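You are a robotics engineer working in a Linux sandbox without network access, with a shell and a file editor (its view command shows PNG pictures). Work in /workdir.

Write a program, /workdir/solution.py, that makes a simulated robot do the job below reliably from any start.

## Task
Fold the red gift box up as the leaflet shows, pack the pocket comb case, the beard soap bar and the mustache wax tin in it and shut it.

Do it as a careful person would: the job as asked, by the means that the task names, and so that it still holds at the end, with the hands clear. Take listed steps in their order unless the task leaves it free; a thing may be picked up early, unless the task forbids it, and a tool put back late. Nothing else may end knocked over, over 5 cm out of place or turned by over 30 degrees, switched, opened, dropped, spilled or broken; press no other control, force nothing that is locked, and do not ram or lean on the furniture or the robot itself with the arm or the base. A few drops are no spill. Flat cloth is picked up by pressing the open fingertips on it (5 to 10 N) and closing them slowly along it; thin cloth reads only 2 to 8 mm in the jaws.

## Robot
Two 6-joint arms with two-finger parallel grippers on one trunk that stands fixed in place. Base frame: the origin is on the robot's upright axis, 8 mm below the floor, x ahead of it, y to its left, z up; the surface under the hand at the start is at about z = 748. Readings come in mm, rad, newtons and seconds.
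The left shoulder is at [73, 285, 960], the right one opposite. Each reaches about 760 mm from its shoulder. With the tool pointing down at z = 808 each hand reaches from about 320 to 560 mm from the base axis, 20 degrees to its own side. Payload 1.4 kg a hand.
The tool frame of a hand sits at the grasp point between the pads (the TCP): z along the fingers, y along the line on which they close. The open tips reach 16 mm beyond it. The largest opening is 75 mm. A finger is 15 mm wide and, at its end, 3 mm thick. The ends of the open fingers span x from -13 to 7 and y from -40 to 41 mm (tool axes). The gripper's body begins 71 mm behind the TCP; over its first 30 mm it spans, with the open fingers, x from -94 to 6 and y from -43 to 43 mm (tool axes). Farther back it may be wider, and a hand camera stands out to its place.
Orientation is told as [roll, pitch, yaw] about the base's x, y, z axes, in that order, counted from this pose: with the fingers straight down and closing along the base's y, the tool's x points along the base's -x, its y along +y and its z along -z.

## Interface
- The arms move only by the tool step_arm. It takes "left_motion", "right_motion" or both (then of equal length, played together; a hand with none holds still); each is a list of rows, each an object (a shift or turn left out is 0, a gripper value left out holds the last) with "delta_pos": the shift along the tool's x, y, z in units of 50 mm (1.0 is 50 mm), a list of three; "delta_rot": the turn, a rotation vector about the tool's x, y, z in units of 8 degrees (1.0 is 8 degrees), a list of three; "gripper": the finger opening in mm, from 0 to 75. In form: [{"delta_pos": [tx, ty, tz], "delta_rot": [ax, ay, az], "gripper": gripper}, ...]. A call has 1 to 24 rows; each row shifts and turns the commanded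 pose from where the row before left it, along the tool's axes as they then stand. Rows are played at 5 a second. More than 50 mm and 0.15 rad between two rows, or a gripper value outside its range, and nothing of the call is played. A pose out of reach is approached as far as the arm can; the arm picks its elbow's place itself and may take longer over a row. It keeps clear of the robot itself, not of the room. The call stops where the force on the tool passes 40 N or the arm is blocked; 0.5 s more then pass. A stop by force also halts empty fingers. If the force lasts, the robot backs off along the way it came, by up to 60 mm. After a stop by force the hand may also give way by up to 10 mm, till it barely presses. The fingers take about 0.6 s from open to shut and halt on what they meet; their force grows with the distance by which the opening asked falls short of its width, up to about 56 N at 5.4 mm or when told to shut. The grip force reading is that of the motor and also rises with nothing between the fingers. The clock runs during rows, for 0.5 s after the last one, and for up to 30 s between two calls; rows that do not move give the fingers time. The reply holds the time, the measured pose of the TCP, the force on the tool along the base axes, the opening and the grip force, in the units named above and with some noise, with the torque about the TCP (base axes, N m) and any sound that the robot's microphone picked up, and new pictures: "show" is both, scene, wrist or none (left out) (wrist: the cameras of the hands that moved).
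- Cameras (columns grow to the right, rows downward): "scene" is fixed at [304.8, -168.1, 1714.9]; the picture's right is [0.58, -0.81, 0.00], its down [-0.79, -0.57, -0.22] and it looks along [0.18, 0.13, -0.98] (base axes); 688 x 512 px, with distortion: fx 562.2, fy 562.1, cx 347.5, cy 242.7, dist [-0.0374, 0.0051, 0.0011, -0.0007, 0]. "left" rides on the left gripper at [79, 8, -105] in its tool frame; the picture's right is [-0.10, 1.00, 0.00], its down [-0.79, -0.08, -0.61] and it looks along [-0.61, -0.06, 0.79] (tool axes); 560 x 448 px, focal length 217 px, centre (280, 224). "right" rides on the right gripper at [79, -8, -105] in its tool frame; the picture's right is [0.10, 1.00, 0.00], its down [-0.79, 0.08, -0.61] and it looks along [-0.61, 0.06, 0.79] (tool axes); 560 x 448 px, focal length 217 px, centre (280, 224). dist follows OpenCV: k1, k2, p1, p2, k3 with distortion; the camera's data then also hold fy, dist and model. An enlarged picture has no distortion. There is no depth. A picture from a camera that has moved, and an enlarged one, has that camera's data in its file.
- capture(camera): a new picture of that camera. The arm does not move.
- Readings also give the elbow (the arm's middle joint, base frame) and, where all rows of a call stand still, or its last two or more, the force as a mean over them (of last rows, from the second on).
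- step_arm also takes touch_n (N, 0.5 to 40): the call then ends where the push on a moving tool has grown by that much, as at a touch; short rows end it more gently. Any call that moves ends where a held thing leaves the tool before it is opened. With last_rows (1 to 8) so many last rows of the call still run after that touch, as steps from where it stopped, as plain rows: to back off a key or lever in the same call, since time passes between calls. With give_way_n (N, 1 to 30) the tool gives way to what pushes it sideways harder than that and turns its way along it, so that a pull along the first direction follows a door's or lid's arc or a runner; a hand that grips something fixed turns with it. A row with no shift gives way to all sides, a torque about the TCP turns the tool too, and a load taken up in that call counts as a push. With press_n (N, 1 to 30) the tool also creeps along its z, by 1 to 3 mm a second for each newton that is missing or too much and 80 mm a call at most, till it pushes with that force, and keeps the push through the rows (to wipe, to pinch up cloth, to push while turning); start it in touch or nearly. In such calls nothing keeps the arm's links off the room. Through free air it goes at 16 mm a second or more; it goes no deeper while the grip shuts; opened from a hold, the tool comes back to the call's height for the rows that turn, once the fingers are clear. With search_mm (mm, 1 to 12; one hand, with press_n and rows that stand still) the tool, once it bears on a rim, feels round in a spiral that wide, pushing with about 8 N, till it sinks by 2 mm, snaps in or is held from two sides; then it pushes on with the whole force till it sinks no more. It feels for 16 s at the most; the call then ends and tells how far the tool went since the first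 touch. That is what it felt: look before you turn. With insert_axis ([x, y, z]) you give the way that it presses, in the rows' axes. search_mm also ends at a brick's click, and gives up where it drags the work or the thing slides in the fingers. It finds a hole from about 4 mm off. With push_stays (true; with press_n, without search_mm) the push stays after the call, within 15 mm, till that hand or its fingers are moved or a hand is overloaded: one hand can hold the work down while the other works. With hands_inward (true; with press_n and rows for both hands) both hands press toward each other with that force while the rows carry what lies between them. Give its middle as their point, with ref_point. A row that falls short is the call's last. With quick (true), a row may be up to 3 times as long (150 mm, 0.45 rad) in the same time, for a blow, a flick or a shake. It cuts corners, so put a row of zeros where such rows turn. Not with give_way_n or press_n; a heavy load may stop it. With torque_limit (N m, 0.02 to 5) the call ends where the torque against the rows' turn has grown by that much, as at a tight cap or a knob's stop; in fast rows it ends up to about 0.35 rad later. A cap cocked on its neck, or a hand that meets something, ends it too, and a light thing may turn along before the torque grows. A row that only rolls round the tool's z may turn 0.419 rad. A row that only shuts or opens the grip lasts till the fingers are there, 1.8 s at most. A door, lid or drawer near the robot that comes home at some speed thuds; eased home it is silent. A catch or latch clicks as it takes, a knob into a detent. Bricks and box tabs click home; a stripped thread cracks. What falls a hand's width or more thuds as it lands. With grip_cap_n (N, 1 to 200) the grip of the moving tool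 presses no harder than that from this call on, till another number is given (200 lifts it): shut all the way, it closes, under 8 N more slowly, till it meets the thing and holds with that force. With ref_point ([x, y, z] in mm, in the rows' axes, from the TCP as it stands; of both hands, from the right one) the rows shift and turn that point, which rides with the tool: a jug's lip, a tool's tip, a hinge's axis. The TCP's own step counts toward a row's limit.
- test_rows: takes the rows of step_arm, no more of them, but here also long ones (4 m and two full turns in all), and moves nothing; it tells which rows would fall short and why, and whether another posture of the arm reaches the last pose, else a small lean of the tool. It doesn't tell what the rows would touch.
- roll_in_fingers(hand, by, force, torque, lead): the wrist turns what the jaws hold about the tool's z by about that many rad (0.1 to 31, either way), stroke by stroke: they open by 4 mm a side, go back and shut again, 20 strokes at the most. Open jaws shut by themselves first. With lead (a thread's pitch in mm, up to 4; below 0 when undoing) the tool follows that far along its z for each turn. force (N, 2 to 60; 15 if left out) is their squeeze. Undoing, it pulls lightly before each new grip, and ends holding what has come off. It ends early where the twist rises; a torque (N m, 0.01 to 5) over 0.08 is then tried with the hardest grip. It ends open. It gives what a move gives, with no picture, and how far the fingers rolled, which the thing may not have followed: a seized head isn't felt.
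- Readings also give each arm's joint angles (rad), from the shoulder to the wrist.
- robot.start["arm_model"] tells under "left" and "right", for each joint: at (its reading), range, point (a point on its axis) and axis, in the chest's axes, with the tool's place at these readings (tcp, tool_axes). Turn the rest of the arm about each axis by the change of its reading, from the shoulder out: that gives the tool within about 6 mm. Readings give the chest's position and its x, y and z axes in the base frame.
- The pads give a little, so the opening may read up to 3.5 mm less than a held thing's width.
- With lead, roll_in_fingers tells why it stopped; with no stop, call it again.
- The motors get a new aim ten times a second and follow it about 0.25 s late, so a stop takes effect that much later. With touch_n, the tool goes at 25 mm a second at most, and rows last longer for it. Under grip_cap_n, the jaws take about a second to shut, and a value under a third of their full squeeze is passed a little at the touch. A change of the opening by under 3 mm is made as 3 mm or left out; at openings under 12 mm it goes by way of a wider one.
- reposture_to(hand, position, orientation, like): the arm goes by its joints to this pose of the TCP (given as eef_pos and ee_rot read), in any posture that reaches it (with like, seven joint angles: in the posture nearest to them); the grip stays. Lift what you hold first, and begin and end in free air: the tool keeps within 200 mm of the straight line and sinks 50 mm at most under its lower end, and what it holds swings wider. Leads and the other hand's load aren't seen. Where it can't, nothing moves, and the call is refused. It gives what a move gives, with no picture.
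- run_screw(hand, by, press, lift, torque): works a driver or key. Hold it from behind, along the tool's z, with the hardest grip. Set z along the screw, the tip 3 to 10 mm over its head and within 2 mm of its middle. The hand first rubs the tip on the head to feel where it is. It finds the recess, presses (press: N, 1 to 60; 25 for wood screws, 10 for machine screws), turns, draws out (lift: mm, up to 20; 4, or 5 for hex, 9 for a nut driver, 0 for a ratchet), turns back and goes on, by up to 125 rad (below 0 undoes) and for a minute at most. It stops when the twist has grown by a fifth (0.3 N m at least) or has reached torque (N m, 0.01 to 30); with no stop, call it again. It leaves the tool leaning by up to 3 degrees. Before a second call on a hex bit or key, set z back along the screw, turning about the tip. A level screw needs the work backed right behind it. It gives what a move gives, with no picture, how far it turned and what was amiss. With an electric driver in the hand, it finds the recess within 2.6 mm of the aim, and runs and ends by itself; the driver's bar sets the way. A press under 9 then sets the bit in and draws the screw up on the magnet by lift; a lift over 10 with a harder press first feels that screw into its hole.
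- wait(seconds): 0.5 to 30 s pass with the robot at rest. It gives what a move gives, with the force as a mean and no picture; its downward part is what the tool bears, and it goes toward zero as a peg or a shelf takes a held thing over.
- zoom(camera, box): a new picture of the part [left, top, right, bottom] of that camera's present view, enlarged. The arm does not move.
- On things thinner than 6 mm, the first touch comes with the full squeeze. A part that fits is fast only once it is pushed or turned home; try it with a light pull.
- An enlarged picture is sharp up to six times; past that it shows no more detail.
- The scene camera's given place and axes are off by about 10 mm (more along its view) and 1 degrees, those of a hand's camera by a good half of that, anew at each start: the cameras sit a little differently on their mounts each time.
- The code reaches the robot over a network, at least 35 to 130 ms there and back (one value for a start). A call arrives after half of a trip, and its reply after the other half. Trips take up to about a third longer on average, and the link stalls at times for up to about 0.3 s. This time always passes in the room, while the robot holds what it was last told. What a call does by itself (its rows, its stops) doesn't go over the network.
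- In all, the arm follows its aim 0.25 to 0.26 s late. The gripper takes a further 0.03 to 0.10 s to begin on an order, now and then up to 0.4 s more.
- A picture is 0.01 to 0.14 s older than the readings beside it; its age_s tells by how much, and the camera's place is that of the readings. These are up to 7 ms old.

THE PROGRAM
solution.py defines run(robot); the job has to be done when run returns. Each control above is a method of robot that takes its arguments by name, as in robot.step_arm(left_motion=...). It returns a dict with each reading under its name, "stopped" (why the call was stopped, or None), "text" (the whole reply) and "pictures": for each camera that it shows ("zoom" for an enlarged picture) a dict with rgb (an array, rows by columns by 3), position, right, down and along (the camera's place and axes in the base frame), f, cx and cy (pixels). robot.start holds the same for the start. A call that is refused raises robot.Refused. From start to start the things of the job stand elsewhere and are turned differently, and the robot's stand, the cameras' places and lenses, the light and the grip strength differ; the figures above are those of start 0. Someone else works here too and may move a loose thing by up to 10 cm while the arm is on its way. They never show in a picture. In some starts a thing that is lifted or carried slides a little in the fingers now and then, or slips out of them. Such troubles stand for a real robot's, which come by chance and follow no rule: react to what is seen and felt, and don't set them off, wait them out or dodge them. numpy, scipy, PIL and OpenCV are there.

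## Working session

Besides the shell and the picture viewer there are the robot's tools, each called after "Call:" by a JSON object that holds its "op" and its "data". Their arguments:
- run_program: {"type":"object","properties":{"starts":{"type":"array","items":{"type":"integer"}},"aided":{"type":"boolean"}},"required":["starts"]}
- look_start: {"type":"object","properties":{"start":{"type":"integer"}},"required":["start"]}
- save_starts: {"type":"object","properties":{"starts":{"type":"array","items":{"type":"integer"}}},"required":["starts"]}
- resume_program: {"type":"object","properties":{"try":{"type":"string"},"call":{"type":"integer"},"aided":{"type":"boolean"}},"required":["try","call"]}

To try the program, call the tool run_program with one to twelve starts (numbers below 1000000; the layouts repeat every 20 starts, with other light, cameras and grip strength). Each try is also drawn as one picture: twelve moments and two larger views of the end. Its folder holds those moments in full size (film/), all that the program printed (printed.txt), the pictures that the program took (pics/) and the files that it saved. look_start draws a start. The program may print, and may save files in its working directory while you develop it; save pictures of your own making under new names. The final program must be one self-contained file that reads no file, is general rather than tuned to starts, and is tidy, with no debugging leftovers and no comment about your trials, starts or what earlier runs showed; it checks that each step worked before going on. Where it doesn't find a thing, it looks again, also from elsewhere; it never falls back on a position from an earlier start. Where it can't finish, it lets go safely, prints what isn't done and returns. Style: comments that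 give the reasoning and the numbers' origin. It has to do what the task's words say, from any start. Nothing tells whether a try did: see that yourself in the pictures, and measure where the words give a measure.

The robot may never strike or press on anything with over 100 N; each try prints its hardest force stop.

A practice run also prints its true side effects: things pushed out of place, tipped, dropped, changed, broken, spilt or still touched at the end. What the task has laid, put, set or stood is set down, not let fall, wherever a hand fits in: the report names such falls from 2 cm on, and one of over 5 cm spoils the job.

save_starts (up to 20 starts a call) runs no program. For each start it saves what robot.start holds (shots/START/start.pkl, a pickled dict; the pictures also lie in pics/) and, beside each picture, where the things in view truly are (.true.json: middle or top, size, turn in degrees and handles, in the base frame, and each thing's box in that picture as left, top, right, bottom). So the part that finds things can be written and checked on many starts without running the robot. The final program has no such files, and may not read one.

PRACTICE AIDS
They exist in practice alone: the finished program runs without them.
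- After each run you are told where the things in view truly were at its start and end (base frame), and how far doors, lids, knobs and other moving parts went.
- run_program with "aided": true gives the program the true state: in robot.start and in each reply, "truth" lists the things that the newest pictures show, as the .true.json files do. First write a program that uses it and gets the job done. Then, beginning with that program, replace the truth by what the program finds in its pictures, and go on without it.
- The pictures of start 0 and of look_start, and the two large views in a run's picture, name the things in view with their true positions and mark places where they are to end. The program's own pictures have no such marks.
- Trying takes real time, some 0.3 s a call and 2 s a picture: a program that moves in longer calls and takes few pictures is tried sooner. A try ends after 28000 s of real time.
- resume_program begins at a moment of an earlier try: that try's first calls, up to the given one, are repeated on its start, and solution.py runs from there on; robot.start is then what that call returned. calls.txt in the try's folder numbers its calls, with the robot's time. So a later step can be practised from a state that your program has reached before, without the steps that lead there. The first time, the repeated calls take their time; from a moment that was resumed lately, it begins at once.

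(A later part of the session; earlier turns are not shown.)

```bash
cd /workdir/src; cat p6_fold.py
```

```text
# ---------------------------------------------------------------------------- folding

class Folder(Bench):
    """The single folds.  Each begins with both hands clear; `hand` folds and the other one holds."""

    def angle(self, hand, name):
        return self.folds[crease(hand, name)]

    def hold_flat(self, hand, point, R, force, jaws=0, clear=(0, 0, 28)):
        """Press card that lies on the table.  The hand lands gently before it bears down."""
        spot = aim((*point, 3), R, jaws=jaws)
        self.enter(hand, beside(spot, *clear))
        self.way_out[hand] = [beside(spot, *clear)]
        self.go(hand, beside(spot, z=25), beside(spot, z=7), step=12, exact=True)
        self.bear_down(hand, spot, force)
        return spot._replace(force=np.array([0., 0, -force]))

    def hold_side(self, hand, force):
        """Two spread fingertips on the flat side flap keep the box from turning."""
        self.hold_flat(hand, (178, 0), facing(0, 35), force, 70, clear=(20, -8, 30))

    def hold_middle(self, hand):
        return self.hold_flat(hand, (28, 0), facing(0, 42), 20, 52)

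    def hold_base(self, hand):
        return self.hold_flat(hand, (36, -7), facing(9, 28, 342), 12, clear=(26, -7, 72))

    def hold_wall(self, hand, force, v=-10, u=70, rock=20):
        """Lay the shut fingers across the top of a finished side wall."""
        spot = aim((u, v, 60), abreast(72, rock), jaws=0)
        if self.here(hand).pose[0, 3] > 200:
            self.enter(hand, beside(spot, 40, 0, 30))
        self.go(hand, beside(spot, 40, 0, 30), beside(spot, z=8), exact=True)
        self.way_out[hand] = [beside(spot, z=10), beside(spot, 60, -15 - v / 2, 24)]
        self.bear_down(hand, spot, force)

    def hold_any_side(self, hand):
        if self.angle(hand, 'outer') > 60:
            self.hold_wall(hand, 10)
        else:
            self.hold_side(hand, 12)

    def bear_down(self, hand, spot, force):
        self.go(hand, *[spot._replace(force=np.array([0, 0, -3.]))] * 3, step=3)
        if self.stray(hand)[2] < -7:
            raise Trouble('the holding hand has missed the box')
        self.go(hand, spot._replace(force=np.array([0., 0, -force])))

    def pop(self, hand, holder, edge, radius, start, top, duck=0):
        """Lift a flap off the table.  Nothing gets under flat card, so a pad is pushed against its
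        cut edge and carries it up by friction, on an arc about the crease.  The very tip may lose
        the edge, but leaves it a little higher each time, till a stroke has a lasting hold.
        duck: how much farther the hand rocks toward the robot on its way, to pass the lid's wing."""
        def pad(out, up, push=0, down=0):
            R = abreast(6, 11 + np.interp(-out, (3, 13), (0, duck)), -4)
            return aim((edge[0] + out, edge[1], up), R, (-push, 0, -down), 50, (6, -25, 0))

        def brace(push):    # the holder leans against the push, so that its soft joints stay put
            return holder._replace(force=holder.force - (.7 * push, 0, 0))

        def stroke(push, angles, seconds):
            self.go(hand, pad(4, 6), step=15, exact=True)
            # Land 3 mm outside the edge and slide in; the table's friction takes 2.4 N of the push.
            self.go(hand, pad(3, 0, 0, 1), pad(3, 0, 0, 2.5), *[pad(3, 0, 0, 4)] * 2, *[pad(0, 0, 6.4, 4)] * 2,
                    pad(0, 0, push, 4), other=[holder] * 7 + [brace(4)] * 3 + [brace(push)], step=2)
            arc = [cos_sin(angle) for angle in angles]
            self.go(hand, *[pad(radius * (c - 1), radius * s, push * c, .8 * push * s) for c, s in arc], step=11)
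            self.wait(seconds)
            held = self.stray(hand)[0] > -6     # without the edge, the pushing hand overshoots
            c, s = arc[-1]
            self.go(hand, pad(radius * (c - 1), .8 * radius * s), pad(10, .7 * radius * s), pad(10, 25), other=[holder])
            return held

        self.enter(hand, pad(8, 40))
        for _ in range(4):
            if start > 12 or stroke(6, (10, 20, 40), 3):
                break
        stroke(4, range(20, top + 1, 20), 7)
        self.go(hand, beside(pad(12, 60), 15))

    def pop_ear(self, hand, wall):
        """A long wall is too stiff to be lifted by friction, so its ear is bent up to serve as a handle."""
        edge = 137.4, {'back': 76, 'front': -84}[wall]
        self.pop(hand, self.hold_middle(OTHER[hand]), edge, 51.4, self.angle(hand, wall + '_ear'), 60)

    def raise_wall(self, hand, wall):
        """Swing a long wall up by that handle, far enough for a finger to get behind it."""
        self.hold_middle(OTHER[hand])
        ear, away = wall + '_ear', {'back': 1, 'front': -1}[wall]
        start, bent = max(0, self.angle(hand, wall)), max(35, self.angle(hand, ear))
        top, force = {'back': (84, 5.5), 'front': (76, 3)}[wall]        # the back wall carries the lid

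        def grip(angle, ear_angle=60, out=28, jaws=None, lift=0):
            # The hand turns only half as far as the wall; the ear pivots between the pads.
            on_ear = aim((86 + out, away * 94, 1), abreast(90, 0, away * angle / 2 + 6), spot=(0, 0, -12)).pose
            return Aim(panel(ear, **{wall: angle, ear: ear_angle}) @ on_ear, lift * hinge(wall, angle)[:3, 2], jaws)

        self.enter(hand, grip(start, bent, 82, 26))
        self.go(hand, grip(start, bent, 68), exact=True)
        self.go(hand, grip(start, bent + 12, 34, 20), step=8, exact=True)
        self.go(hand, *[grip(start, bent + 12, jaws=0)] * 9, grip_cap_n=12)
        self.go(hand, grip(start), *[grip(angle, lift=force) for angle in np.linspace(start, top, 9)], step=8)
        self.wait(8)
        self.go(hand, grip(top - 10), grip(top - 20), *[grip(top - 20, jaws=24)] * 3, grip(top - 24, out=70), step=10)

    def flatten_ear(self, hand, wall):
        """Undo the handle, or it would prop the wall up.  Close to the wall's crease, which is as easily undone."""
        self.hold_side(OTHER[hand], 12)
        ear, away = wall + '_ear', {'back': 1, 'front': -1}[wall]
        start = self.angle(hand, ear) + 15

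        def finger(angle):
            T = panel(ear, **{wall: self.angle(hand, wall), ear: angle})
            return aim(apply(T, (124, away * 76, 4)), facing(0, 15, 0), jaws=0, spot=(3, 0, 0))

        self.enter(hand, beside(finger(start), z=50))
        self.go(hand, finger(start), step=12, exact=True)
        self.go(hand, *map(finger, np.linspace(start, -4, 6)), step=5)
        self.wait(4)
        self.go(hand, finger(20), beside(finger(20), z=50))

    def stand_back(self, hand, top=156, force=7):
        """From behind, push the back wall over until its ears bear on the card below."""
        self.hold_side(OTHER[hand], 22)
        start = min(self.angle(hand, 'back'), 70)

        def finger(angle, push=0, rock=0):
            c, s = cos_sin(angle)
            # Below the lid, or its crease would give.  Till the wall is upright the finger's thick part
            # does the pushing, and it has to pass under the wing, so the tip stays lower still.
            height = max(23, 49 * s - 4 * c - np.interp(angle, (95, 120), (11, 0)))
            R = abreast(np.interp(angle, (95, 125, 150), (69, 50, 40)), rock)
            return aim((71, 56 + 49 * c + 4 * s, height), R, (0, -push * s, push * c), 0, (3, 0, 0))

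        self.enter(hand, aim((185, 100, 45), abreast(55, 8), jaws=0))
        self.go(hand, beside(finger(start), 78, 10), beside(finger(start), 0, 10))
        self.go(hand, *[finger(a, np.interp(a, (60, top - 18, top), (1, 2, force)))
                        for a in np.linspace(start, top, 15)], step=12)
        self.wait(10)
        back = [finger(a, rock=np.interp(a, (80, 130), (-14, 0))) for a in np.linspace(top - 11, 83, 5)]
        self.go(hand, *back, beside(back[-1], 85), aim((230, 45, 110), abreast(60, 10)), step=15)

    def square_back(self, hand):
        """Folding its ears leaves the wall leaning back.  They then stand too high for the sides to close over them."""
        self.stand_back(hand, 94, 3)

    def stand_front(self, hand):
        self.hold_side(OTHER[hand], 22)
        start, flip = min(self.angle(hand, 'front'), 70), np.diag([1., -1, 1])
        R = rz(270) @ flip @ abreast(15, 32) @ flip

        def finger(angle, push=0, gap=0):
            (c, s), (c_low, s_low) = cos_sin(angle), cos_sin(max(angle, 70))
            # The tip hangs 12 mm past the wall's edge.
            point = (62, -56 - 57.4 * c + 12 * c_low - 4 * s_low - gap, 57.4 * s - 12 * s_low - 4 * c_low)
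            return aim(point, R, (0, push * s, push * c), 0)

        self.enter(hand, beside(finger(start, gap=22), z=38))
        self.go(hand, finger(start, gap=22), finger(start, gap=10), step=15, exact=True)
        self.go(hand, *[finger(a, np.interp(a, (138, 156), (2.5, 7))) for a in np.linspace(start + 2, 156, 13)], step=8)
        self.wait(10)
        self.go(hand, *map(finger, (140, 125, 110, 95, 80)), aim((80, -90, 100), R), step=10)

    def fold_back_ear(self, hand):
        """One stroke near the ear's end, ever lower on it, so that the wall is not levered open."""
        self.hold_side(OTHER[hand], 15)
        start, top = min(self.angle(hand, 'back_ear') - 5, 40), 158
        wall = min(self.angle(hand, 'back'), 90)
        postures = np.array([(265, 55, 355), (258, 56, 346), (244, 58, 333), (220, 58, 315)])

        def finger(angle, gap=0, push=1, farthest=None):
            point = [np.interp(farthest or angle, (0, 90, top), track) for track in ((125, 128, 130), (77, 74, 68))]
            R = facing(*[np.interp(angle, (-22, 40, 95, top), column) for column in postures.T])
            return against('back_ear', dict(back=wall, back_ear=angle), point, R, gap, push)

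        self.enter(hand, beside(finger(start, 9), 45, 0, 20))
        self.go(hand, beside(finger(start, 9), 30), finger(start, 9), step=12, exact=True)
        self.go(hand, *map(finger, np.linspace(start, 90, 7)[1:]), step=10)
        self.go(hand, *map(finger, np.linspace(90, top, 5)[1:]), step=10)
        self.wait(7)
        rest = sprung_back(top)
        off = finger(rest, 12, 0, top)
        self.go(hand, *[finger(top + part * (rest - top), 2 * part, 0, top) for part in (.25, .5, .75, 1)],
                off, beside(off, 60, 0, 20), step=10)

    def fold_front_ear(self, hand):
        """Shut fingers start the ear; then they open, and the second one backs the wall meanwhile."""
        self.hold_side(OTHER[hand], 15)
        start, top = min(self.angle(hand, 'front_ear') - 5, 40), 156

        def touch(angle, R, gap, push):
            point = np.interp(angle, (0, top), (126, 129)), np.interp(angle, (0, top), (-72, -68))
            return against('front_ear', dict(front=92, front_ear=angle), point, R, gap,
                           push * np.interp(angle, (100, 140), (1, .3)), FINGER * (1, -1, 1))

        def shut(angle, gap=0):
            R = facing(np.interp(angle, (40, 95), (349, 354)), 45, np.interp(angle, (-22, 95), (330, 340)))
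            return touch(angle, R, gap, 1)

        def spread(angle, gap=0):
            camera = np.interp(angle, (40, 90), (352, 360))
            one = touch(angle, facing(camera, 44, camera + np.interp(angle, (100, 125), (0, 3))), gap, 1)
            to_wall = one.pose[1, 3] + 57 + np.interp(angle, (100, 130), (5, 0))
            jaws = 50 if angle < 100 else min(50, to_wall)
            return Aim(one.pose @ shift(0, jaws / 2, 0), one.force, jaws)

        self.enter(hand, beside(shut(start, 9), 45, 0, 25))
        self.go(hand, beside(shut(start, 9), 30, 0, 3), shut(start, 9), step=12, exact=True)
        self.go(hand, *map(shut, np.linspace(start, 95, 7)[1:]), step=10)
        self.go(hand, shut(75, 3), shut(55, 3), shut(42, 8), *[spread(42, 8)] * 3, step=10)
        self.go(hand, *map(spread, (60, 80, 100)), step=10)
        self.go(hand, *map(spread, np.linspace(100, top, 7)[1:]), step=4)
        self.wait(7)
        rest = sprung_back(top)
        off = spread(rest, 12)
        self.go(hand, *[spread(top + part * (rest - top), 2 * part) for part in (.25, .5, .75, 1)],
                off, beside(off, 60, 0, 20), step=6)

    def pop_side(self, hand):
        self.pop(hand, self.hold_base(OTHER[hand]), (206.8, -13), 58, self.side_lift(hand), 80, duck=21)

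    def side_lift(self, hand):
        return sum(self.angle(hand, name) for name in ('outer', 'top', 'inner'))

    def raise_side(self, hand):
        """The back of the inner finger pushes the raised end inward until the outer wall stands."""
        self.hold_base(OTHER[hand])
        jaws = 70

        def finger(outer, top, inner, push=0, gap=0):
            T, total = panel('inner', outer=outer, top=top, inner=inner), outer + top + inner
            if total < 80:      # on the cut edge, 12 mm above the tip; later the tip on the face
                point, spot = apply(T, (206.8, -5, 0)), (0, jaws / 2 + 5, -12)
            else:
                point, spot = apply(T, (195, -5, -2)), (0, jaws / 2 + 1.5, -1)
            return aim(point + (gap, 0, 0), abreast(np.interp(total, (32, 100, 140), (8, 25, 35)), 33),
                       push * T[:3, 2], jaws, spot)

        self.enter(hand, beside(finger(0, 8, 24, gap=20), z=25))
        self.go(hand, finger(0, 8, 24, gap=10), step=12, exact=True)
        shapes = [(0, 8, 24), (0, 12, 33), (0, 15, 45)] + [(outer, 18, 52) for outer in (8, 20, 35, 50, 65, 78, 87)]
        self.go(hand, *[finger(*shape, push=1.5) for shape in shapes], step=8)
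        self.wait(6)
        self.go(hand, finger(75, 14, 42), finger(60, 10, 32), finger(50, 8, 28, gap=8), finger(45, 8, 28, gap=25), step=10)

    def roll_side(self, hand):
        """Pinch the inner wall down over the ears, then draw it down until its tabs click home."""
        self.hold_any_side(OTHER[hand])
        clicks = self.clicks

        def upper(outer, gap=0):        # the upper fingertip on the inner wall
            point = apply(panel('inner', outer=outer, top=8, inner=33), (175, -25, -1)) + (gap, 0, 0)
            return aim(point, abreast(54, 16), (-.6 * (gap == 0), 0, 0), 50, (4, 25, 0))

        def lower(z, jaws, down=0):     # the lower fingertip on the upright outer wall
            return aim((89.5, -25, z), abreast(54, 16), (-1 - down / 6, 0, -down), jaws, (4, -jaws / 2, 0))

        def pinch(top, inner, down_inside, up_outside):
            a = apply(panel('inner', outer=89, top=top, inner=inner), (151 + down_inside, -5, 0))
            b = apply(panel('outer', outer=89), (88.3 + up_outside, -5, 0))
            R = abreast(np.degrees(np.arctan2(a[2] - b[2], b[0] - a[0])), 33)
            return aim((a + b) / 2, R, (-1, 0, -.7), min(75, norm(b - a)), (4, 0, 0))

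        def astride(z, lean, width, jaws=None, down=0):
            return aim((89.5, -5, z), abreast(lean, 33), (0, 0, -down), width if jaws is None else jaws, (0, -width / 2, 0))

        self.enter(hand, beside(upper(46, 28), z=15))
        self.go(hand, upper(46, 12), step=15, exact=True)
        self.go(hand, *map(upper, (46, 60, 70, 80, 88)), step=6)
        self.go(hand, lower(40, 50), lower(33, 44), *[lower(33, 26)] * 2, step=4)
        # The ridge is two creases 5 mm apart, and the tabs reach their slots only if both give.  The outer
        # one may be the stiffer; it is set by bearing on the ridge with the sloping upper pad.
        for down in 6, 12, 18:
            self.go(hand, *[lower(33, 26, down)] * 2)
        self.wait(6)
        self.go(hand, lower(33, 26), lower(33, 34))
        for shape in (68, 48, 36, 32), (80, 56, 40, 28), (86, 62, 42, 22):
            self.go(hand, *[pinch(*shape)] * 3, step=3, turn=.05)
        self.go(hand, astride(19, 0, 30), astride(18, -4, 25), step=3, turn=.05)
        for width in (20, 15, 10):      # the tabs scrape over the base here, so the grip is capped
            self.go(hand, *[astride(18, -4, width)] * 3, step=2, turn=.05, grip_cap_n=18)
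        self.go(hand, *[astride(18, -4, 6, 0)] * 4, *[astride(18, 0, 6, 0)] * 2)
        self.go(hand, *[astride(18, 0, 6, 0)] * 5, grip_cap_n=3)
        for z in (12, 8):
            self.go(hand, *[astride(z, 0, 6, 0, 7)] * 4, step=.7)
        # Wide open, or a wall that has not latched would wedge itself between the rising fingers.
        self.go(hand, astride(12, 0, 6, 0), *[astride(14, 0, 56)] * 4, step=4)
        self.go(hand, astride(50, 10, 70), astride(90, 10, 70), grip_cap_n=200)
        if self.clicks < clicks + 2:
            self.hold_wall(hand, 15)        # a press on the ridge seats tabs that stand in their slots

    def fold_wing(self, hand):
        """The other hand steadies the upright lid by the tuck flap, which is still flat."""
        holder, start, top = OTHER[hand], min(self.angle(hand, 'wing'), 45), 158
        lid = dict(back=90, lid=0)

        def steady(u, z, jaws=None, down=0):
            return aim((u, 55, z), facing(0, 24), (0, 0, -down), jaws)

        def finger(angle, gap=0):
            R = facing(np.interp(angle, (0, 155), (360, 348)), 50, np.interp(angle, (0, 155), (362, 330)))
            return against('wing', dict(lid, wing=angle), (119, 188), R, gap, 1)

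        self.swing({holder: steady(150, 215, 50), hand: beside(finger(start, 15), 70, 0, 20)})
        self.go(holder, steady(70, 205), steady(10, 203), other=[finger(start, 12)], exact=True)
        self.way_out[holder] = [steady(10, 203, 40)] * 3 + [steady(70, 205), steady(150, 215)]
        self.go(holder, *[steady(10, 203, 0)] * 5, steady(10, 203, 0, 4))
        for angles in np.linspace(start, 50, 3), (70, 95), (115, 135, top):
            self.go(hand, *map(finger, angles), step=8)
        self.wait(7)
        rest = sprung_back(top)
        self.go(hand, *[finger(top + part * (rest - top), 2 * part) for part in (.25, .5, .75, 1)], finger(rest, 15), step=8)

    def fold_tuck(self, hand):
        """A push would bend the lid instead, so the nearly shut jaws twist the flap like a wrench.
        Once it is bent over, a finger can press it on from above."""
        self.hold_wall(OTHER[hand], 10, v=-30)
        top = 132

        def wrench(angle, up=10, jaws=4, lid=0):
            R = abreast(90, 0, np.interp(angle, (20, 80), (65, 90)))
            return Aim(panel('tuck', back=90, lid=lid, tuck=angle - lid) @ pose(R, (0, 223.7 + up, 1)), np.zeros(3), jaws)

        def finger(angle, gap=0, down=2, farthest=None):
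            R = rx(np.interp(farthest or angle, (60, 150), (5, 20))) @ facing(0, 25)
            return against('tuck', dict(back=90, tuck=angle), (0, 264.7), R, gap)._replace(force=np.array([0., 0, -down]))

        if self.angle(hand, 'tuck') < 40:
            self.swing({hand: beside(wrench(0, 75, 40), 140, -30)})
            self.go(hand, wrench(0, 68, 40), wrench(0, 10, 40), exact=True)
            self.go(hand, *[wrench(0)] * 3, *[wrench(a, lid=-a / 9) for a in (15, 30, 45, 60, 75, 86)])
            self.wait(7)
            self.go(hand, wrench(70, lid=-4), wrench(58), wrench(58, jaws=30), wrench(58, 75, 30),
                    beside(wrench(58, 75, 0), 0, 10, 25))
        else:
            self.enter(hand, finger(55, 25, 0))
        self.go(hand, finger(55, 25, 0), finger(55, 10, 0), exact=True)
        for angles in (55, 70, 85), (100, 115, top):
            self.go(hand, *map(finger, angles), step=8)
        self.wait(8)
        rest = sprung_back(top)
        self.go(hand, *[finger(a, 0, 0, top) for a in np.linspace(top, rest, 5)[1:]], finger(rest, 25, 0, top), step=8)

    @staticmethod
    def on_lid(angle, gap=0, forward=0, down=0):
        R = rx(np.interp(angle, (0, 45, 90), (-6, 0, 5))) @ facing(0, np.interp(angle, (0, 60), (45, 30)))
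        return against('lid', dict(back=90, lid=angle), (-5, 202), R, gap)._replace(force=np.array([0., -forward, -down]))

    def lower_lid(self, hand):
        """Bring the lid down until the tuck flap nearly meets the front wall; it springs back half way."""
        start = min(self.angle(hand, 'lid'), 30)
        self.hold_wall(OTHER[hand], 14, v=-42, u=73, rock=18)
        self.enter(hand, beside(self.on_lid(start, 8), z=50))
        self.go(hand, self.on_lid(start, 8), exact=True)
        self.go(hand, *[self.on_lid(a, 0, 2, 1) for a in np.linspace(start, 38, 4)], self.on_lid(50, 0, 1, 1), step=8)
        self.wait(6)
        self.go(hand, self.on_lid(40), self.on_lid(30), step=8)
        self.leave(OTHER[hand])     # it is in the wing's way; from here on the push is downward and holds the box
        self.go(hand, *[self.on_lid(a, down=1) for a in (42, 54, 65, 75, 83)], step=8)
        self.wait(8)
        self.go(hand, *map(self.on_lid, (70, 60, 50)), self.on_lid(50, 30), step=8)

    def tuck_in(self, hand):
        """The flap's end passes inside the front wall only while it is bent by more than 103 degrees.
        One hand stands behind the box; the other pinches flap and lid and leads both down."""
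        lid, tuck, steerer = self.angle(hand, 'lid'), self.angle(hand, 'tuck'), OTHER[hand]

        def stop(gap, z=20, push=0):
            return aim((-8, 67 + gap, z), rx(-10) @ facing(0, 36), (0, -push, 0), 0)

        def pinch(lid, tuck, gap=0, along=32):
            a = apply(panel('tuck', back=90, lid=lid, tuck=tuck), (5, 223.7 + along, -gap))
            b = apply(panel('lid', back=90, lid=lid), (5, 193.7, -gap))
            R = rx(np.degrees(np.arctan2(b[2] - a[2], b[1] - a[1]))) @ facing(0, 38)
            return aim((a + b) / 2, R, (0, 0, 0) if gap else (0, 1, -.5), min(75, norm(b - a)))

        over = pinch(lid, tuck, 14)
        self.enter(hand, stop(12, 110))
        self.go(hand, stop(8, 40), stop(4), step=15, exact=True)
        self.enter(steerer, beside(over, 40, 0, 40))
        self.go(steerer, over, exact=True)
        self.go(hand, stop(0), step=3)
        for shapes in [(lid, tuck), (52, 85)], [(54, 100), (55, 112)], [(62, 113)], [(68, 112)], [(73, 106, 0, 29)]:
            self.go(steerer, *[pinch(*shape) for shape in shapes], other=[stop(0, push=1)], step=3, turn=.05)
        off = pinch(73, 100, 3, 29)
        self.go(steerer, off, off._replace(jaws=60), other=[stop(0, push=1), stop(0)], step=4)
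        self.go(steerer, beside(off, 0, -15, 40)._replace(jaws=60), other=[stop(10), stop(15, 108)])

    def press_lid(self, hand):
        self.enter(hand, self.on_lid(70, 25))
        self.go(hand, self.on_lid(72, 4), exact=True)
        self.go(hand, *[self.on_lid(a, down=force) for a, force in ((75, 1), (80, 2), (85, 3), (90, 3), (90, 6))], step=3)
        self.wait(8)
        self.go(hand, self.on_lid(90), self.on_lid(90, 60), step=8)
```

```bash
cd /workdir/src; cat p7_pack.py p8_job.py
```

```text
# ---------------------------------------------------------------------------- carrying

def hand_corners(jaws):
    """The corners of a hand, from its fingertips: fingers, body, camera and wrist."""
    return np.array([(x, side * y, z) for side in (-1, 1) for x, y, z in (
        (7, jaws / 2 + 3, 0), (-90, jaws / 2 + 29, -73), (7, jaws / 2 + 29, -73), (-93, 43, -108),
        (102, 21, -115), (102, 21, -143), (-84, 40, -200))])


class Packer(Folder):
    """Sliding the blank about, and picking up and setting down the three things."""

    def edges(self):
        """Points along the edges of all panels as they are folded now, in the box frame."""
        return Measurement.place(sheet_poses(self.folds), EDGE_SHEET, EDGE)

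    def course(self, goal, most_travel=np.inf, most_turn=180):
        """Poses of the box on its way toward the goal; it gives way to the leaflet."""
        pivot = np.array([0, 49., 0])       # the middle of the smallest circle round the blank
        turn = np.clip(yaw_of(inv(self.box) @ goal), -most_turn, most_turn)
        start = apply(self.box, pivot)
        travel = apply(goal, pivot) - start
        travel = unit(travel) * min(norm(travel), most_travel)
        course, edges = [self.box], self.edges()
        for part in np.linspace(0, 1, 7)[1:]:
            T = level(*(start + part * travel), yaw_of(self.box) + part * turn) @ shift(*-pivot)
            while leaflet_room(self.leaflet, apply(T, edges)) < 6:
                T = shift(-2, 0, 0) @ T
            course.append(T)
        return course

    def drag(self, goal):
        """One stroke of sliding and turning the box toward the goal, with both hands pressing on it."""
        course, plans = self.course(goal, 140, 40), {}
        if self.folding:
            for hand in HANDS:
                self.hold_any_side(hand)
                plans[hand] = [self.own(hand, self.world(hand, self.here(hand), T).pose) for T in course]
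        else:
            spots = np.array([(u, v, 4) for u in range(-190, 191, 10) for v in range(-100, 270, 10)
                              if within(OUTLINE, (u, v)) > 16 and (v < 110 or abs(u) < 50)])
            tracks = np.stack([apply(T, spots) for T in course], 1)
            overhang = [min(within(self.table, point) for point in track[::3]) < 12 for track in tracks]
            middle = apply(course[3], (0, 49, 0))
            for hand, side in zip(HANDS, (1, -1)):
                handy = (np.clip(middle[0], 340, 400), middle[1] + 160 * side, middle[2])
                track = tracks[np.where(overhang, np.inf, (norm(tracks - handy, axis=2) ** 2).sum(1)).argmin()]
                R = self.world(hand, aim((0, 0, 0), facing(340, 20, 350)), level(0, 0, 0, -90)).pose[:3, :3]
                plans[hand] = [self.own(hand, pose(R, point), 0) for point in track]
            self.swing({hand: beside(plans[hand][0], z=45) for hand in HANDS})
            self.go('left', beside(plans['left'][0], z=6), other=[beside(plans['right'][0], z=6)], step=12, exact=True)
        self.go('left', *self.rubbing(plans['left'], 8, .5), other=self.rubbing(plans['right'], 8, .5), step=40)
        self.box = course[-1]
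        self.go('left', beside(self.here('left'), z=25), other=[beside(self.here('right'), z=25)], step=10)

    @staticmethod
    def rubbing(track, force, friction):
        """Press down, follow the track in short rows while leaning against the table's friction, and let up."""
        down = np.array([0., 0, -force])
        aims = [track[0]._replace(force=down)] * 2
        for a, b in zip(track, track[1:]):
            pull = friction * force * unit((b.pose - a.pose)[:3, 3])
            aims += [Aim(between(a.pose, b.pose, part), down + pull, None) for part in (1 / 3, 2 / 3, 1)]
        return aims + [aims[-1]] * 2 + [track[-1]._replace(force=down), track[-1]]

    def comfort(self, hand, T, jaws=70):
        """Degrees left to the nearest joint limit at T and above it; below 0 where the hand cannot go."""
        arm, joints, edges = self.arms[hand], [], self.edges()
        card, faces = apply(self.box, edges[edges[:, 2] > 12]), ConvexHull(hand_corners(jaws)).equations
        for place in T, shift(0, 0, 70) @ T:
            corners = apply(place, hand_corners(jaws))
            near_trunk = (corners[:, 0] < 182) & (corners[:, 2] < 885)
            in_card = (apply(inv(place), card) @ faces[:, :3].T + faces[:, 3] < 3).all(1)
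            beyond_table = np.abs(corners[:, 1]) > 590      # there may be a wall
            if near_trunk.any() or in_card.any() or beyond_table.any() or leaflet_room(self.leaflet, corners) < 15:
                return -1
            try:
                joints.append(arm.solve(place))
            except Trouble:
                return -1
        if np.abs(joints[0] - joints[1]).max() > .6:        # the wrist would have to flip over on the way
            return -1
        return np.degrees(np.abs(np.array(joints)[..., None] - arm.chain.limits).min())

    def plan_grip(self, name, place):
        """The fingertips' pose in the thing's frame, or None.  The jaws close across its width, and the
        hand leans toward its camera by an angle that will also suit inside the box."""
        thing, options = THINGS[name], []
        for turn in range(0, 360, 30 if thing.round else 180):
            for rank, lean in enumerate(thing.leans):
                grip = pose(facing(turn, lean), (0, 0, 4 + 6 * cos_sin(lean)[1]))
                margin = self.comfort(thing.hand, place @ grip)
                if margin > 5:
                    options.append((min(margin, 20) - 4 * rank, grip))
        return max(options, key=lambda option: option[0])[1] if options else None

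    def shut(self, hand, force):
        """Close the jaws gently, for as long as they still move."""
        arm = self.arms[hand]
        for _ in range(6):
            width = arm.width
            self.play({hand: [arm.goal._replace(jaws=0)] * 4}, grip_cap_n=force)
            if width - arm.width < 1:
                return

    def pick(self, name):
        """Grip a thing.  Gives its pose and the pose of the fingertips in its frame."""
        thing = THINGS[name]
        hand, place = thing.hand, self.places[name]
        for _ in range(4):
            grip = self.plan_grip(name, place)
            if grip is None:
                self.fetch(name, place)
                raise Trouble(f'the {name} had to be drawn within reach')
            over = self.own(hand, place @ grip, min(75, thing.size[1] + 26))
            self.swing({hand: beside(over, z=70)}, grip_cap_n=200)
            self.go(hand, beside(over, z=32), exact=True)
            before, place = place, fit_thing(self.hand_view(hand, place[:3, 3], 130), name, place)
            if place is None:
                raise Trouble(f'the {name} is no longer where it was')
            if alike(before, place, 12, .2):
                break
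            self.go(hand, beside(over, z=70))       # it has been moved meanwhile
        else:
            raise Trouble(f'the {name} does not stay put')
        at = self.own(hand, place @ grip)
        self.go(hand, beside(at, z=22), beside(at, z=8), step=8, exact=True)
        self.go(hand, at, step=2)
        self.shut(hand, 12)
        self.check_grip(name)
        self.carrying = name, at
        return place, grip

    def check_grip(self, name):
        if abs(self.arms[THINGS[name].hand].width - THINGS[name].size[1]) > 5:
            raise Trouble(f'the {name} is not in the jaws')

    def let_go(self, name, target, spare):
        """Lower the held thing the last bit, and open the jaws once it rests."""
        hand = THINGS[name].hand
        self.check_grip(name)
        self.go(hand, *[target._replace(force=np.array([0., 0, -2]))] * 2, step=2)
        self.carrying = None
        self.go(hand, *[target._replace(jaws=self.arms[hand].width + spare)] * 4, grip_cap_n=200)
        self.go(hand, beside(target, z=28), step=10)

    def put_back(self):
        """Return the thing that is still held to where it was picked up."""
        (name, at), self.carrying = self.carrying, None
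        hand = THINGS[name].hand
        self.check_grip(name)
        here = self.here(hand)
        if apart(here.pose, at.pose)[0] > 10:
            self.go(hand, beside(here, z=max(0, 85 - here.pose[2, 3])), step=10)
            self.swing({hand: beside(at, z=78)})
            self.go(hand, beside(at, z=10), step=10, exact=True)
        self.let_go(name, at, 15)

    def fetch(self, name, place):
        """Slide a thing that cannot be gripped where it lies toward an easier place, under a fingertip."""
        hand, top = THINGS[name].hand, apply(place, (0, 0, THINGS[name].size[2] + 1))
        side = 1 if hand == 'left' else -1
        end = top + 90 * unit((400, side * 380, top[2]) - top)
        postures = [facing(camera, lean, toward) for camera in range(0, 360, 30)
                    for lean, toward in ((0, 0), (20, 0), (20, 180), (35, 180), (50, 180), (20, 90 * side), (35, 60 * side))]
        R = max(postures, key=lambda R: min(20, *(self.comfort(hand, pose(R, point), 0) for point in (top, end))))
        track = [self.own(hand, pose(R, point), 0) for point in np.linspace(top, end, 5)]
        self.swing({hand: beside(track[0], z=60)})
        self.go(hand, beside(track[0], z=6), step=12, exact=True)
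        self.go(hand, *self.rubbing(track, 4, .4), beside(track[-1], z=50))

    def in_the_way(self, name, place):
        """Whether a thing lies on the blank, or where the blank and the hands will sweep the table."""
        outline = apply(place, thing_outline(name))
        return np.abs(outline[:, 1]).min() < 305 or any(
            within(OUTLINE, point) > -25 for T in self.course(level(335, 0, self.box[2, 3], -90))
            for point in apply(inv(T), outline))

    def put_aside(self, name):
        """Set a thing down on bare table at its hand's side, carrying it no higher than it must go."""
        hand, side = THINGS[name].hand, 1 if THINGS[name].hand == 'left' else -1
        others = np.vstack([apply(self.places[n], thing_outline(n)) for n in THINGS if n != name])
        place, grip = self.pick(name)
        options = [level(x, side * y, self.box[2, 3], yaw_of(place) + turn) for x in range(300, 530, 20)
                   for y in range(340, 500, 20) for turn in range(-90, 91, 30)]
        options.sort(key=lambda T: norm(T[:2, 3] - (420, side * 340)) + .5 * apart(T, place)[0] + 10 * apart(T, place)[1])
        for goal in options:
            outline = apply(goal, thing_outline(name))
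            if (norm(outline[:, None] - others, axis=2).min() > 40
                    and not self.in_the_way(name, shift(0, -12 * side, 0) @ goal)
                    and min(within(self.table, point) for point in outline) > 10
                    and self.comfort(hand, goal @ grip) > 8):
                break
        else:
            raise Trouble(f'there is no room for the {name}')
        target = self.own(hand, goal @ grip)
        self.go(hand, beside(self.here(hand), z=36), beside(target, z=36), step=15)
        self.go(hand, beside(target, z=10), step=10, exact=True)
        self.let_go(name, target, 15)
        self.go(hand, beside(target, z=70))

    def pack(self, name):
        """Set a thing down in the box, tilted toward the robot so that the hand clears the open lid."""
        thing = THINGS[name]
        hand, (_, grip) = thing.hand, self.pick(name)
        grip = pose(rz(-yaw_of(grip))) @ grip       # the thing is the same either way round
        target = Aim(thing.berth @ grip, np.zeros(3), None)
        self.go(hand, beside(self.here(hand), z=60), step=15)
        self.swing({hand: beside(target, 190, -40, 78)})
        # The way in slants, so that the wrist cannot come down on the lid's edge.
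        way_in = [beside(target, 0, -30, 78), beside(target, 0, -8, 70), beside(target, z=45)]
        self.go(hand, *way_in[:2], exact=True)
        self.held_view(name)
        self.go(hand, way_in[2], beside(target, z=24), step=10, exact=True)
        self.go(hand, beside(target, z=10), step=5)
        self.let_go(name, target, 8)
        if name == 'comb case':
            # The open hand does not fit beside the front wall, so the comb is shoved there from the middle.
            def finger(v, z):
                return aim((14, v, z), rx(np.interp(v, (0, 28), (12, 21))) @ facing(0, 4), jaws=0)

            self.go(hand, *[finger(15, 32)] * 4, finger(28, 30), finger(28, 10), step=8, exact=True)
            self.go(hand, finger(-2, 10), step=4, exact=True)
            self.go(hand, finger(5, 10), finger(6, 40), step=5)
        self.go(hand, self.here(hand)._replace(jaws=0), *way_in[::-1])


# ---------------------------------------------------------------------------- the job

class Job(Packer):
    """The order of the steps, each with its check."""

    STATION = 391       # x of the box: nearer, the hand cameras meet the trunk; farther, the wrists meet their limits
    # The farthest that the hands get behind the box; the leading hand's side has u > 0.
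    BEHIND = [(146, 200, 25), (295, 240, 62), (353, 227, 36), (-229, 158, 28)]

    def __init__(self, robot):
        super().__init__(robot)
        self.places = {}            # where each thing was last seen
        self.lead = 'right'         # the hand that works behind the box

    def back_off(self):
        """After a stop: set down what is held, loosen the jaws and draw the hands back along their fingers."""
        if self.carrying:
            with suppress(Trouble):
                self.put_back()
        for hand in HANDS:
            here = self.here(hand)
            u, _, z = here.pose[:3, 3]
            if hand in self.way_out or z > 215 or (u > 220 and z > 100):
                continue
            loose = here._replace(jaws=min(75, self.arms[hand].width + 10))
            for way in -50 * here.pose[:3, 2] + (0, 0, 15), (10, 0, 40), (40, 0, 10):
                with suppress(Trouble):
                    self.go(hand, *[loose] * 3, beside(loose, *way), step=10, grip_cap_n=200)
                    break

    def get_clear(self):
        for _ in range(3):
            with suppress(Trouble):
                return self.withdraw()
            self.back_off()
        raise Failure('the hands cannot get clear of the box')

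    def until(self, what, done, action, hand=None, tries=3, **expected):
        """Do the action, draw back and look, until the check passes.  expected: the folds it should leave."""
        for attempt in range(tries + 1):
            if done():
                return
            if attempt == tries:
                raise Failure(f'could not {what}')
            try:
                action()
            except Trouble as trouble:
                print(f'{what}: {trouble}')
                self.back_off()
            self.get_clear()
            self.inspect({crease(hand, name): angle for name, angle in expected.items()})

    def bend(self, hand, action, least, tries=3, settle=False, **expected):
        """Repeat a fold until the first of the named panels keeps at least that angle."""
        def attempt():
            if settle:
                self.settle_box()
            action(hand)

        name = next(iter(expected))
        self.until(f'fold the {crease(hand, name)}', lambda: self.angle(hand, name) >= least, attempt,
                   hand, tries, **expected)

    def lock(self, hand, *names):
        """These creases stay square from now on, and are no longer measured."""
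        self.locked |= {crease(hand, name) for name in names}
        self.folds.update(dict.fromkeys(self.locked, 90.))

    def slide(self, x=STATION, slack=8):
        """Bring the box square before the robot, its middle at that x."""
        goal = level(x, 0, self.box[2, 3], -90)
        self.until('slide the box into place', lambda: alike(self.box, goal, 15, .06) and abs(self.box[0, 3] - x) < slack,
                   lambda: self.drag(goal), tries=14)

    def farthest(self, wanted, points, hand='right'):
        """The x for the box, up to the wanted one, at which those points on that hand's side clear the leaflet."""
        while leaflet_room(self.leaflet, apply(level(wanted, 0, self.box[2, 3], -90) @ MIRROR[hand], points)) < 12:
            wanted -= 2
        return wanted

    def settle_box(self):
        """Put the box where the hands can work behind it, if the folding has shoved it away."""
        self.slide(self.farthest(385, np.vstack([self.edges(), self.BEHIND]), self.lead), slack=13)

    def clear_table(self):
        self.places = {name: self.find(name) for name in THINGS}
        for name in sorted(THINGS, key=lambda n: -abs(self.places[n][1, 3])):
            if self.in_the_way(name, self.places[name]):
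                self.until(f'move the {name} aside', lambda: not self.in_the_way(name, self.locate(name)),
                           lambda: self.put_aside(name), tries=6)
        self.withdraw()

    def locate(self, name):
        self.places[name] = self.find(name)
        return self.places[name]

    def lift_back_wall(self):
        self.lead = max('right', 'left', key=lambda hand: self.farthest(385, self.BEHIND, hand))
        self.slide(self.farthest(335, RIM))
        self.folding = True
        self.lift_wall('back')

    def lift_wall(self, wall):
        def attempt(hand):
            self.bend(hand, lambda h: self.pop_ear(h, wall), 22, tries=6, **{wall + '_ear': 33})
            self.raise_wall(hand, wall)

        self.bend(self.lead, attempt, 28, **{wall: 40, wall + '_ear': 36})
        self.until(f'flatten the {wall} ear', lambda: self.angle(self.lead, wall + '_ear') < 19,
                   lambda: self.flatten_ear(self.lead, wall), self.lead, **{wall + '_ear': 12})

    def lift_front_wall(self):
        self.slide(self.farthest(self.STATION, self.edges()))
        self.lift_wall('front')

    def stand_long_walls(self):
        self.bend(self.lead, self.stand_back, 85, settle=True, back=92, back_ear=-4)
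        self.bend(self.lead, self.stand_front, 85, settle=True, front=91, front_ear=-5)

    def fold_ears(self):
        for hand in self.lead, OTHER[self.lead]:
            self.bend(hand, self.fold_back_ear, 85, settle=True, back_ear=93)
            self.bend(hand, self.fold_front_ear, 85, settle=True, front_ear=93)
        self.bend(self.lead, self.square_back, 85, settle=True, back=89)

    def fold_side(self, hand):
        clicks = self.clicks        # each side has two tabs
        self.slide()
        self.until(f'lift the {hand} side', lambda: self.side_lift(hand) > 22, lambda: self.pop_side(hand),
                   hand, 8, top=8, inner=24)
        self.bend(hand, self.raise_side, 35, outer=46, top=8, inner=33)
        self.until(f'latch the {hand} side', lambda: self.clicks >= clicks + 2, lambda: self.roll_side(hand),
                   hand, outer=90, top=90, inner=90)
        self.lock(hand, 'outer', 'top', 'inner', 'front_ear', 'back_ear')

    def fold_left_side(self):
        self.fold_side('left')

    def fold_right_side(self):
        self.fold_side('right')
        self.lock(None, 'front', 'back')

    def is_packed(self, name):
        u, v, _ = np.abs(apply(inv(self.box) @ self.locate(name), thing_outline(name))).max(0)
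        return u < 88 and v < 60

    def pack_things(self):
        self.slide()
        for name in THINGS:
            self.until(f'pack the {name}', lambda: self.is_packed(name), lambda: self.pack(name), tries=6)

    def fold_flaps(self):
        self.slide()
        for hand in HANDS:
            self.bend(hand, self.fold_wing, 85, wing=92)
        self.bend('right', self.fold_tuck, 68, tuck=77)

    def shut_lid(self):
        self.slide()
        self.bend('right', self.lower_lid, 38, lid=48, tuck=77)
        for hand in HANDS:
            self.lock(hand, 'wing')
        self.bend('right', self.tuck_in, 66, lid=74, tuck=101)
        self.bend('right', self.press_lid, 87, lid=90)

    STEPS = ('calibrate', 'clear_table', 'lift_back_wall', 'lift_front_wall', 'stand_long_walls', 'fold_ears',
             'fold_left_side', 'fold_right_side', 'pack_things', 'fold_flaps', 'shut_lid')


def run(robot):
    job = Job(robot)
    for number, step in enumerate(job.STEPS):
        try:
            getattr(job, step)()
        except (Trouble, Failure) as reason:
            print(f'Stopped: {reason}.  Not done:', ', '.join(job.STEPS[number:]).replace('_', ' '))
            with suppress(Failure):
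                job.back_off()
                job.get_clear()
            return
    print('The box is folded, packed and shut.')
```

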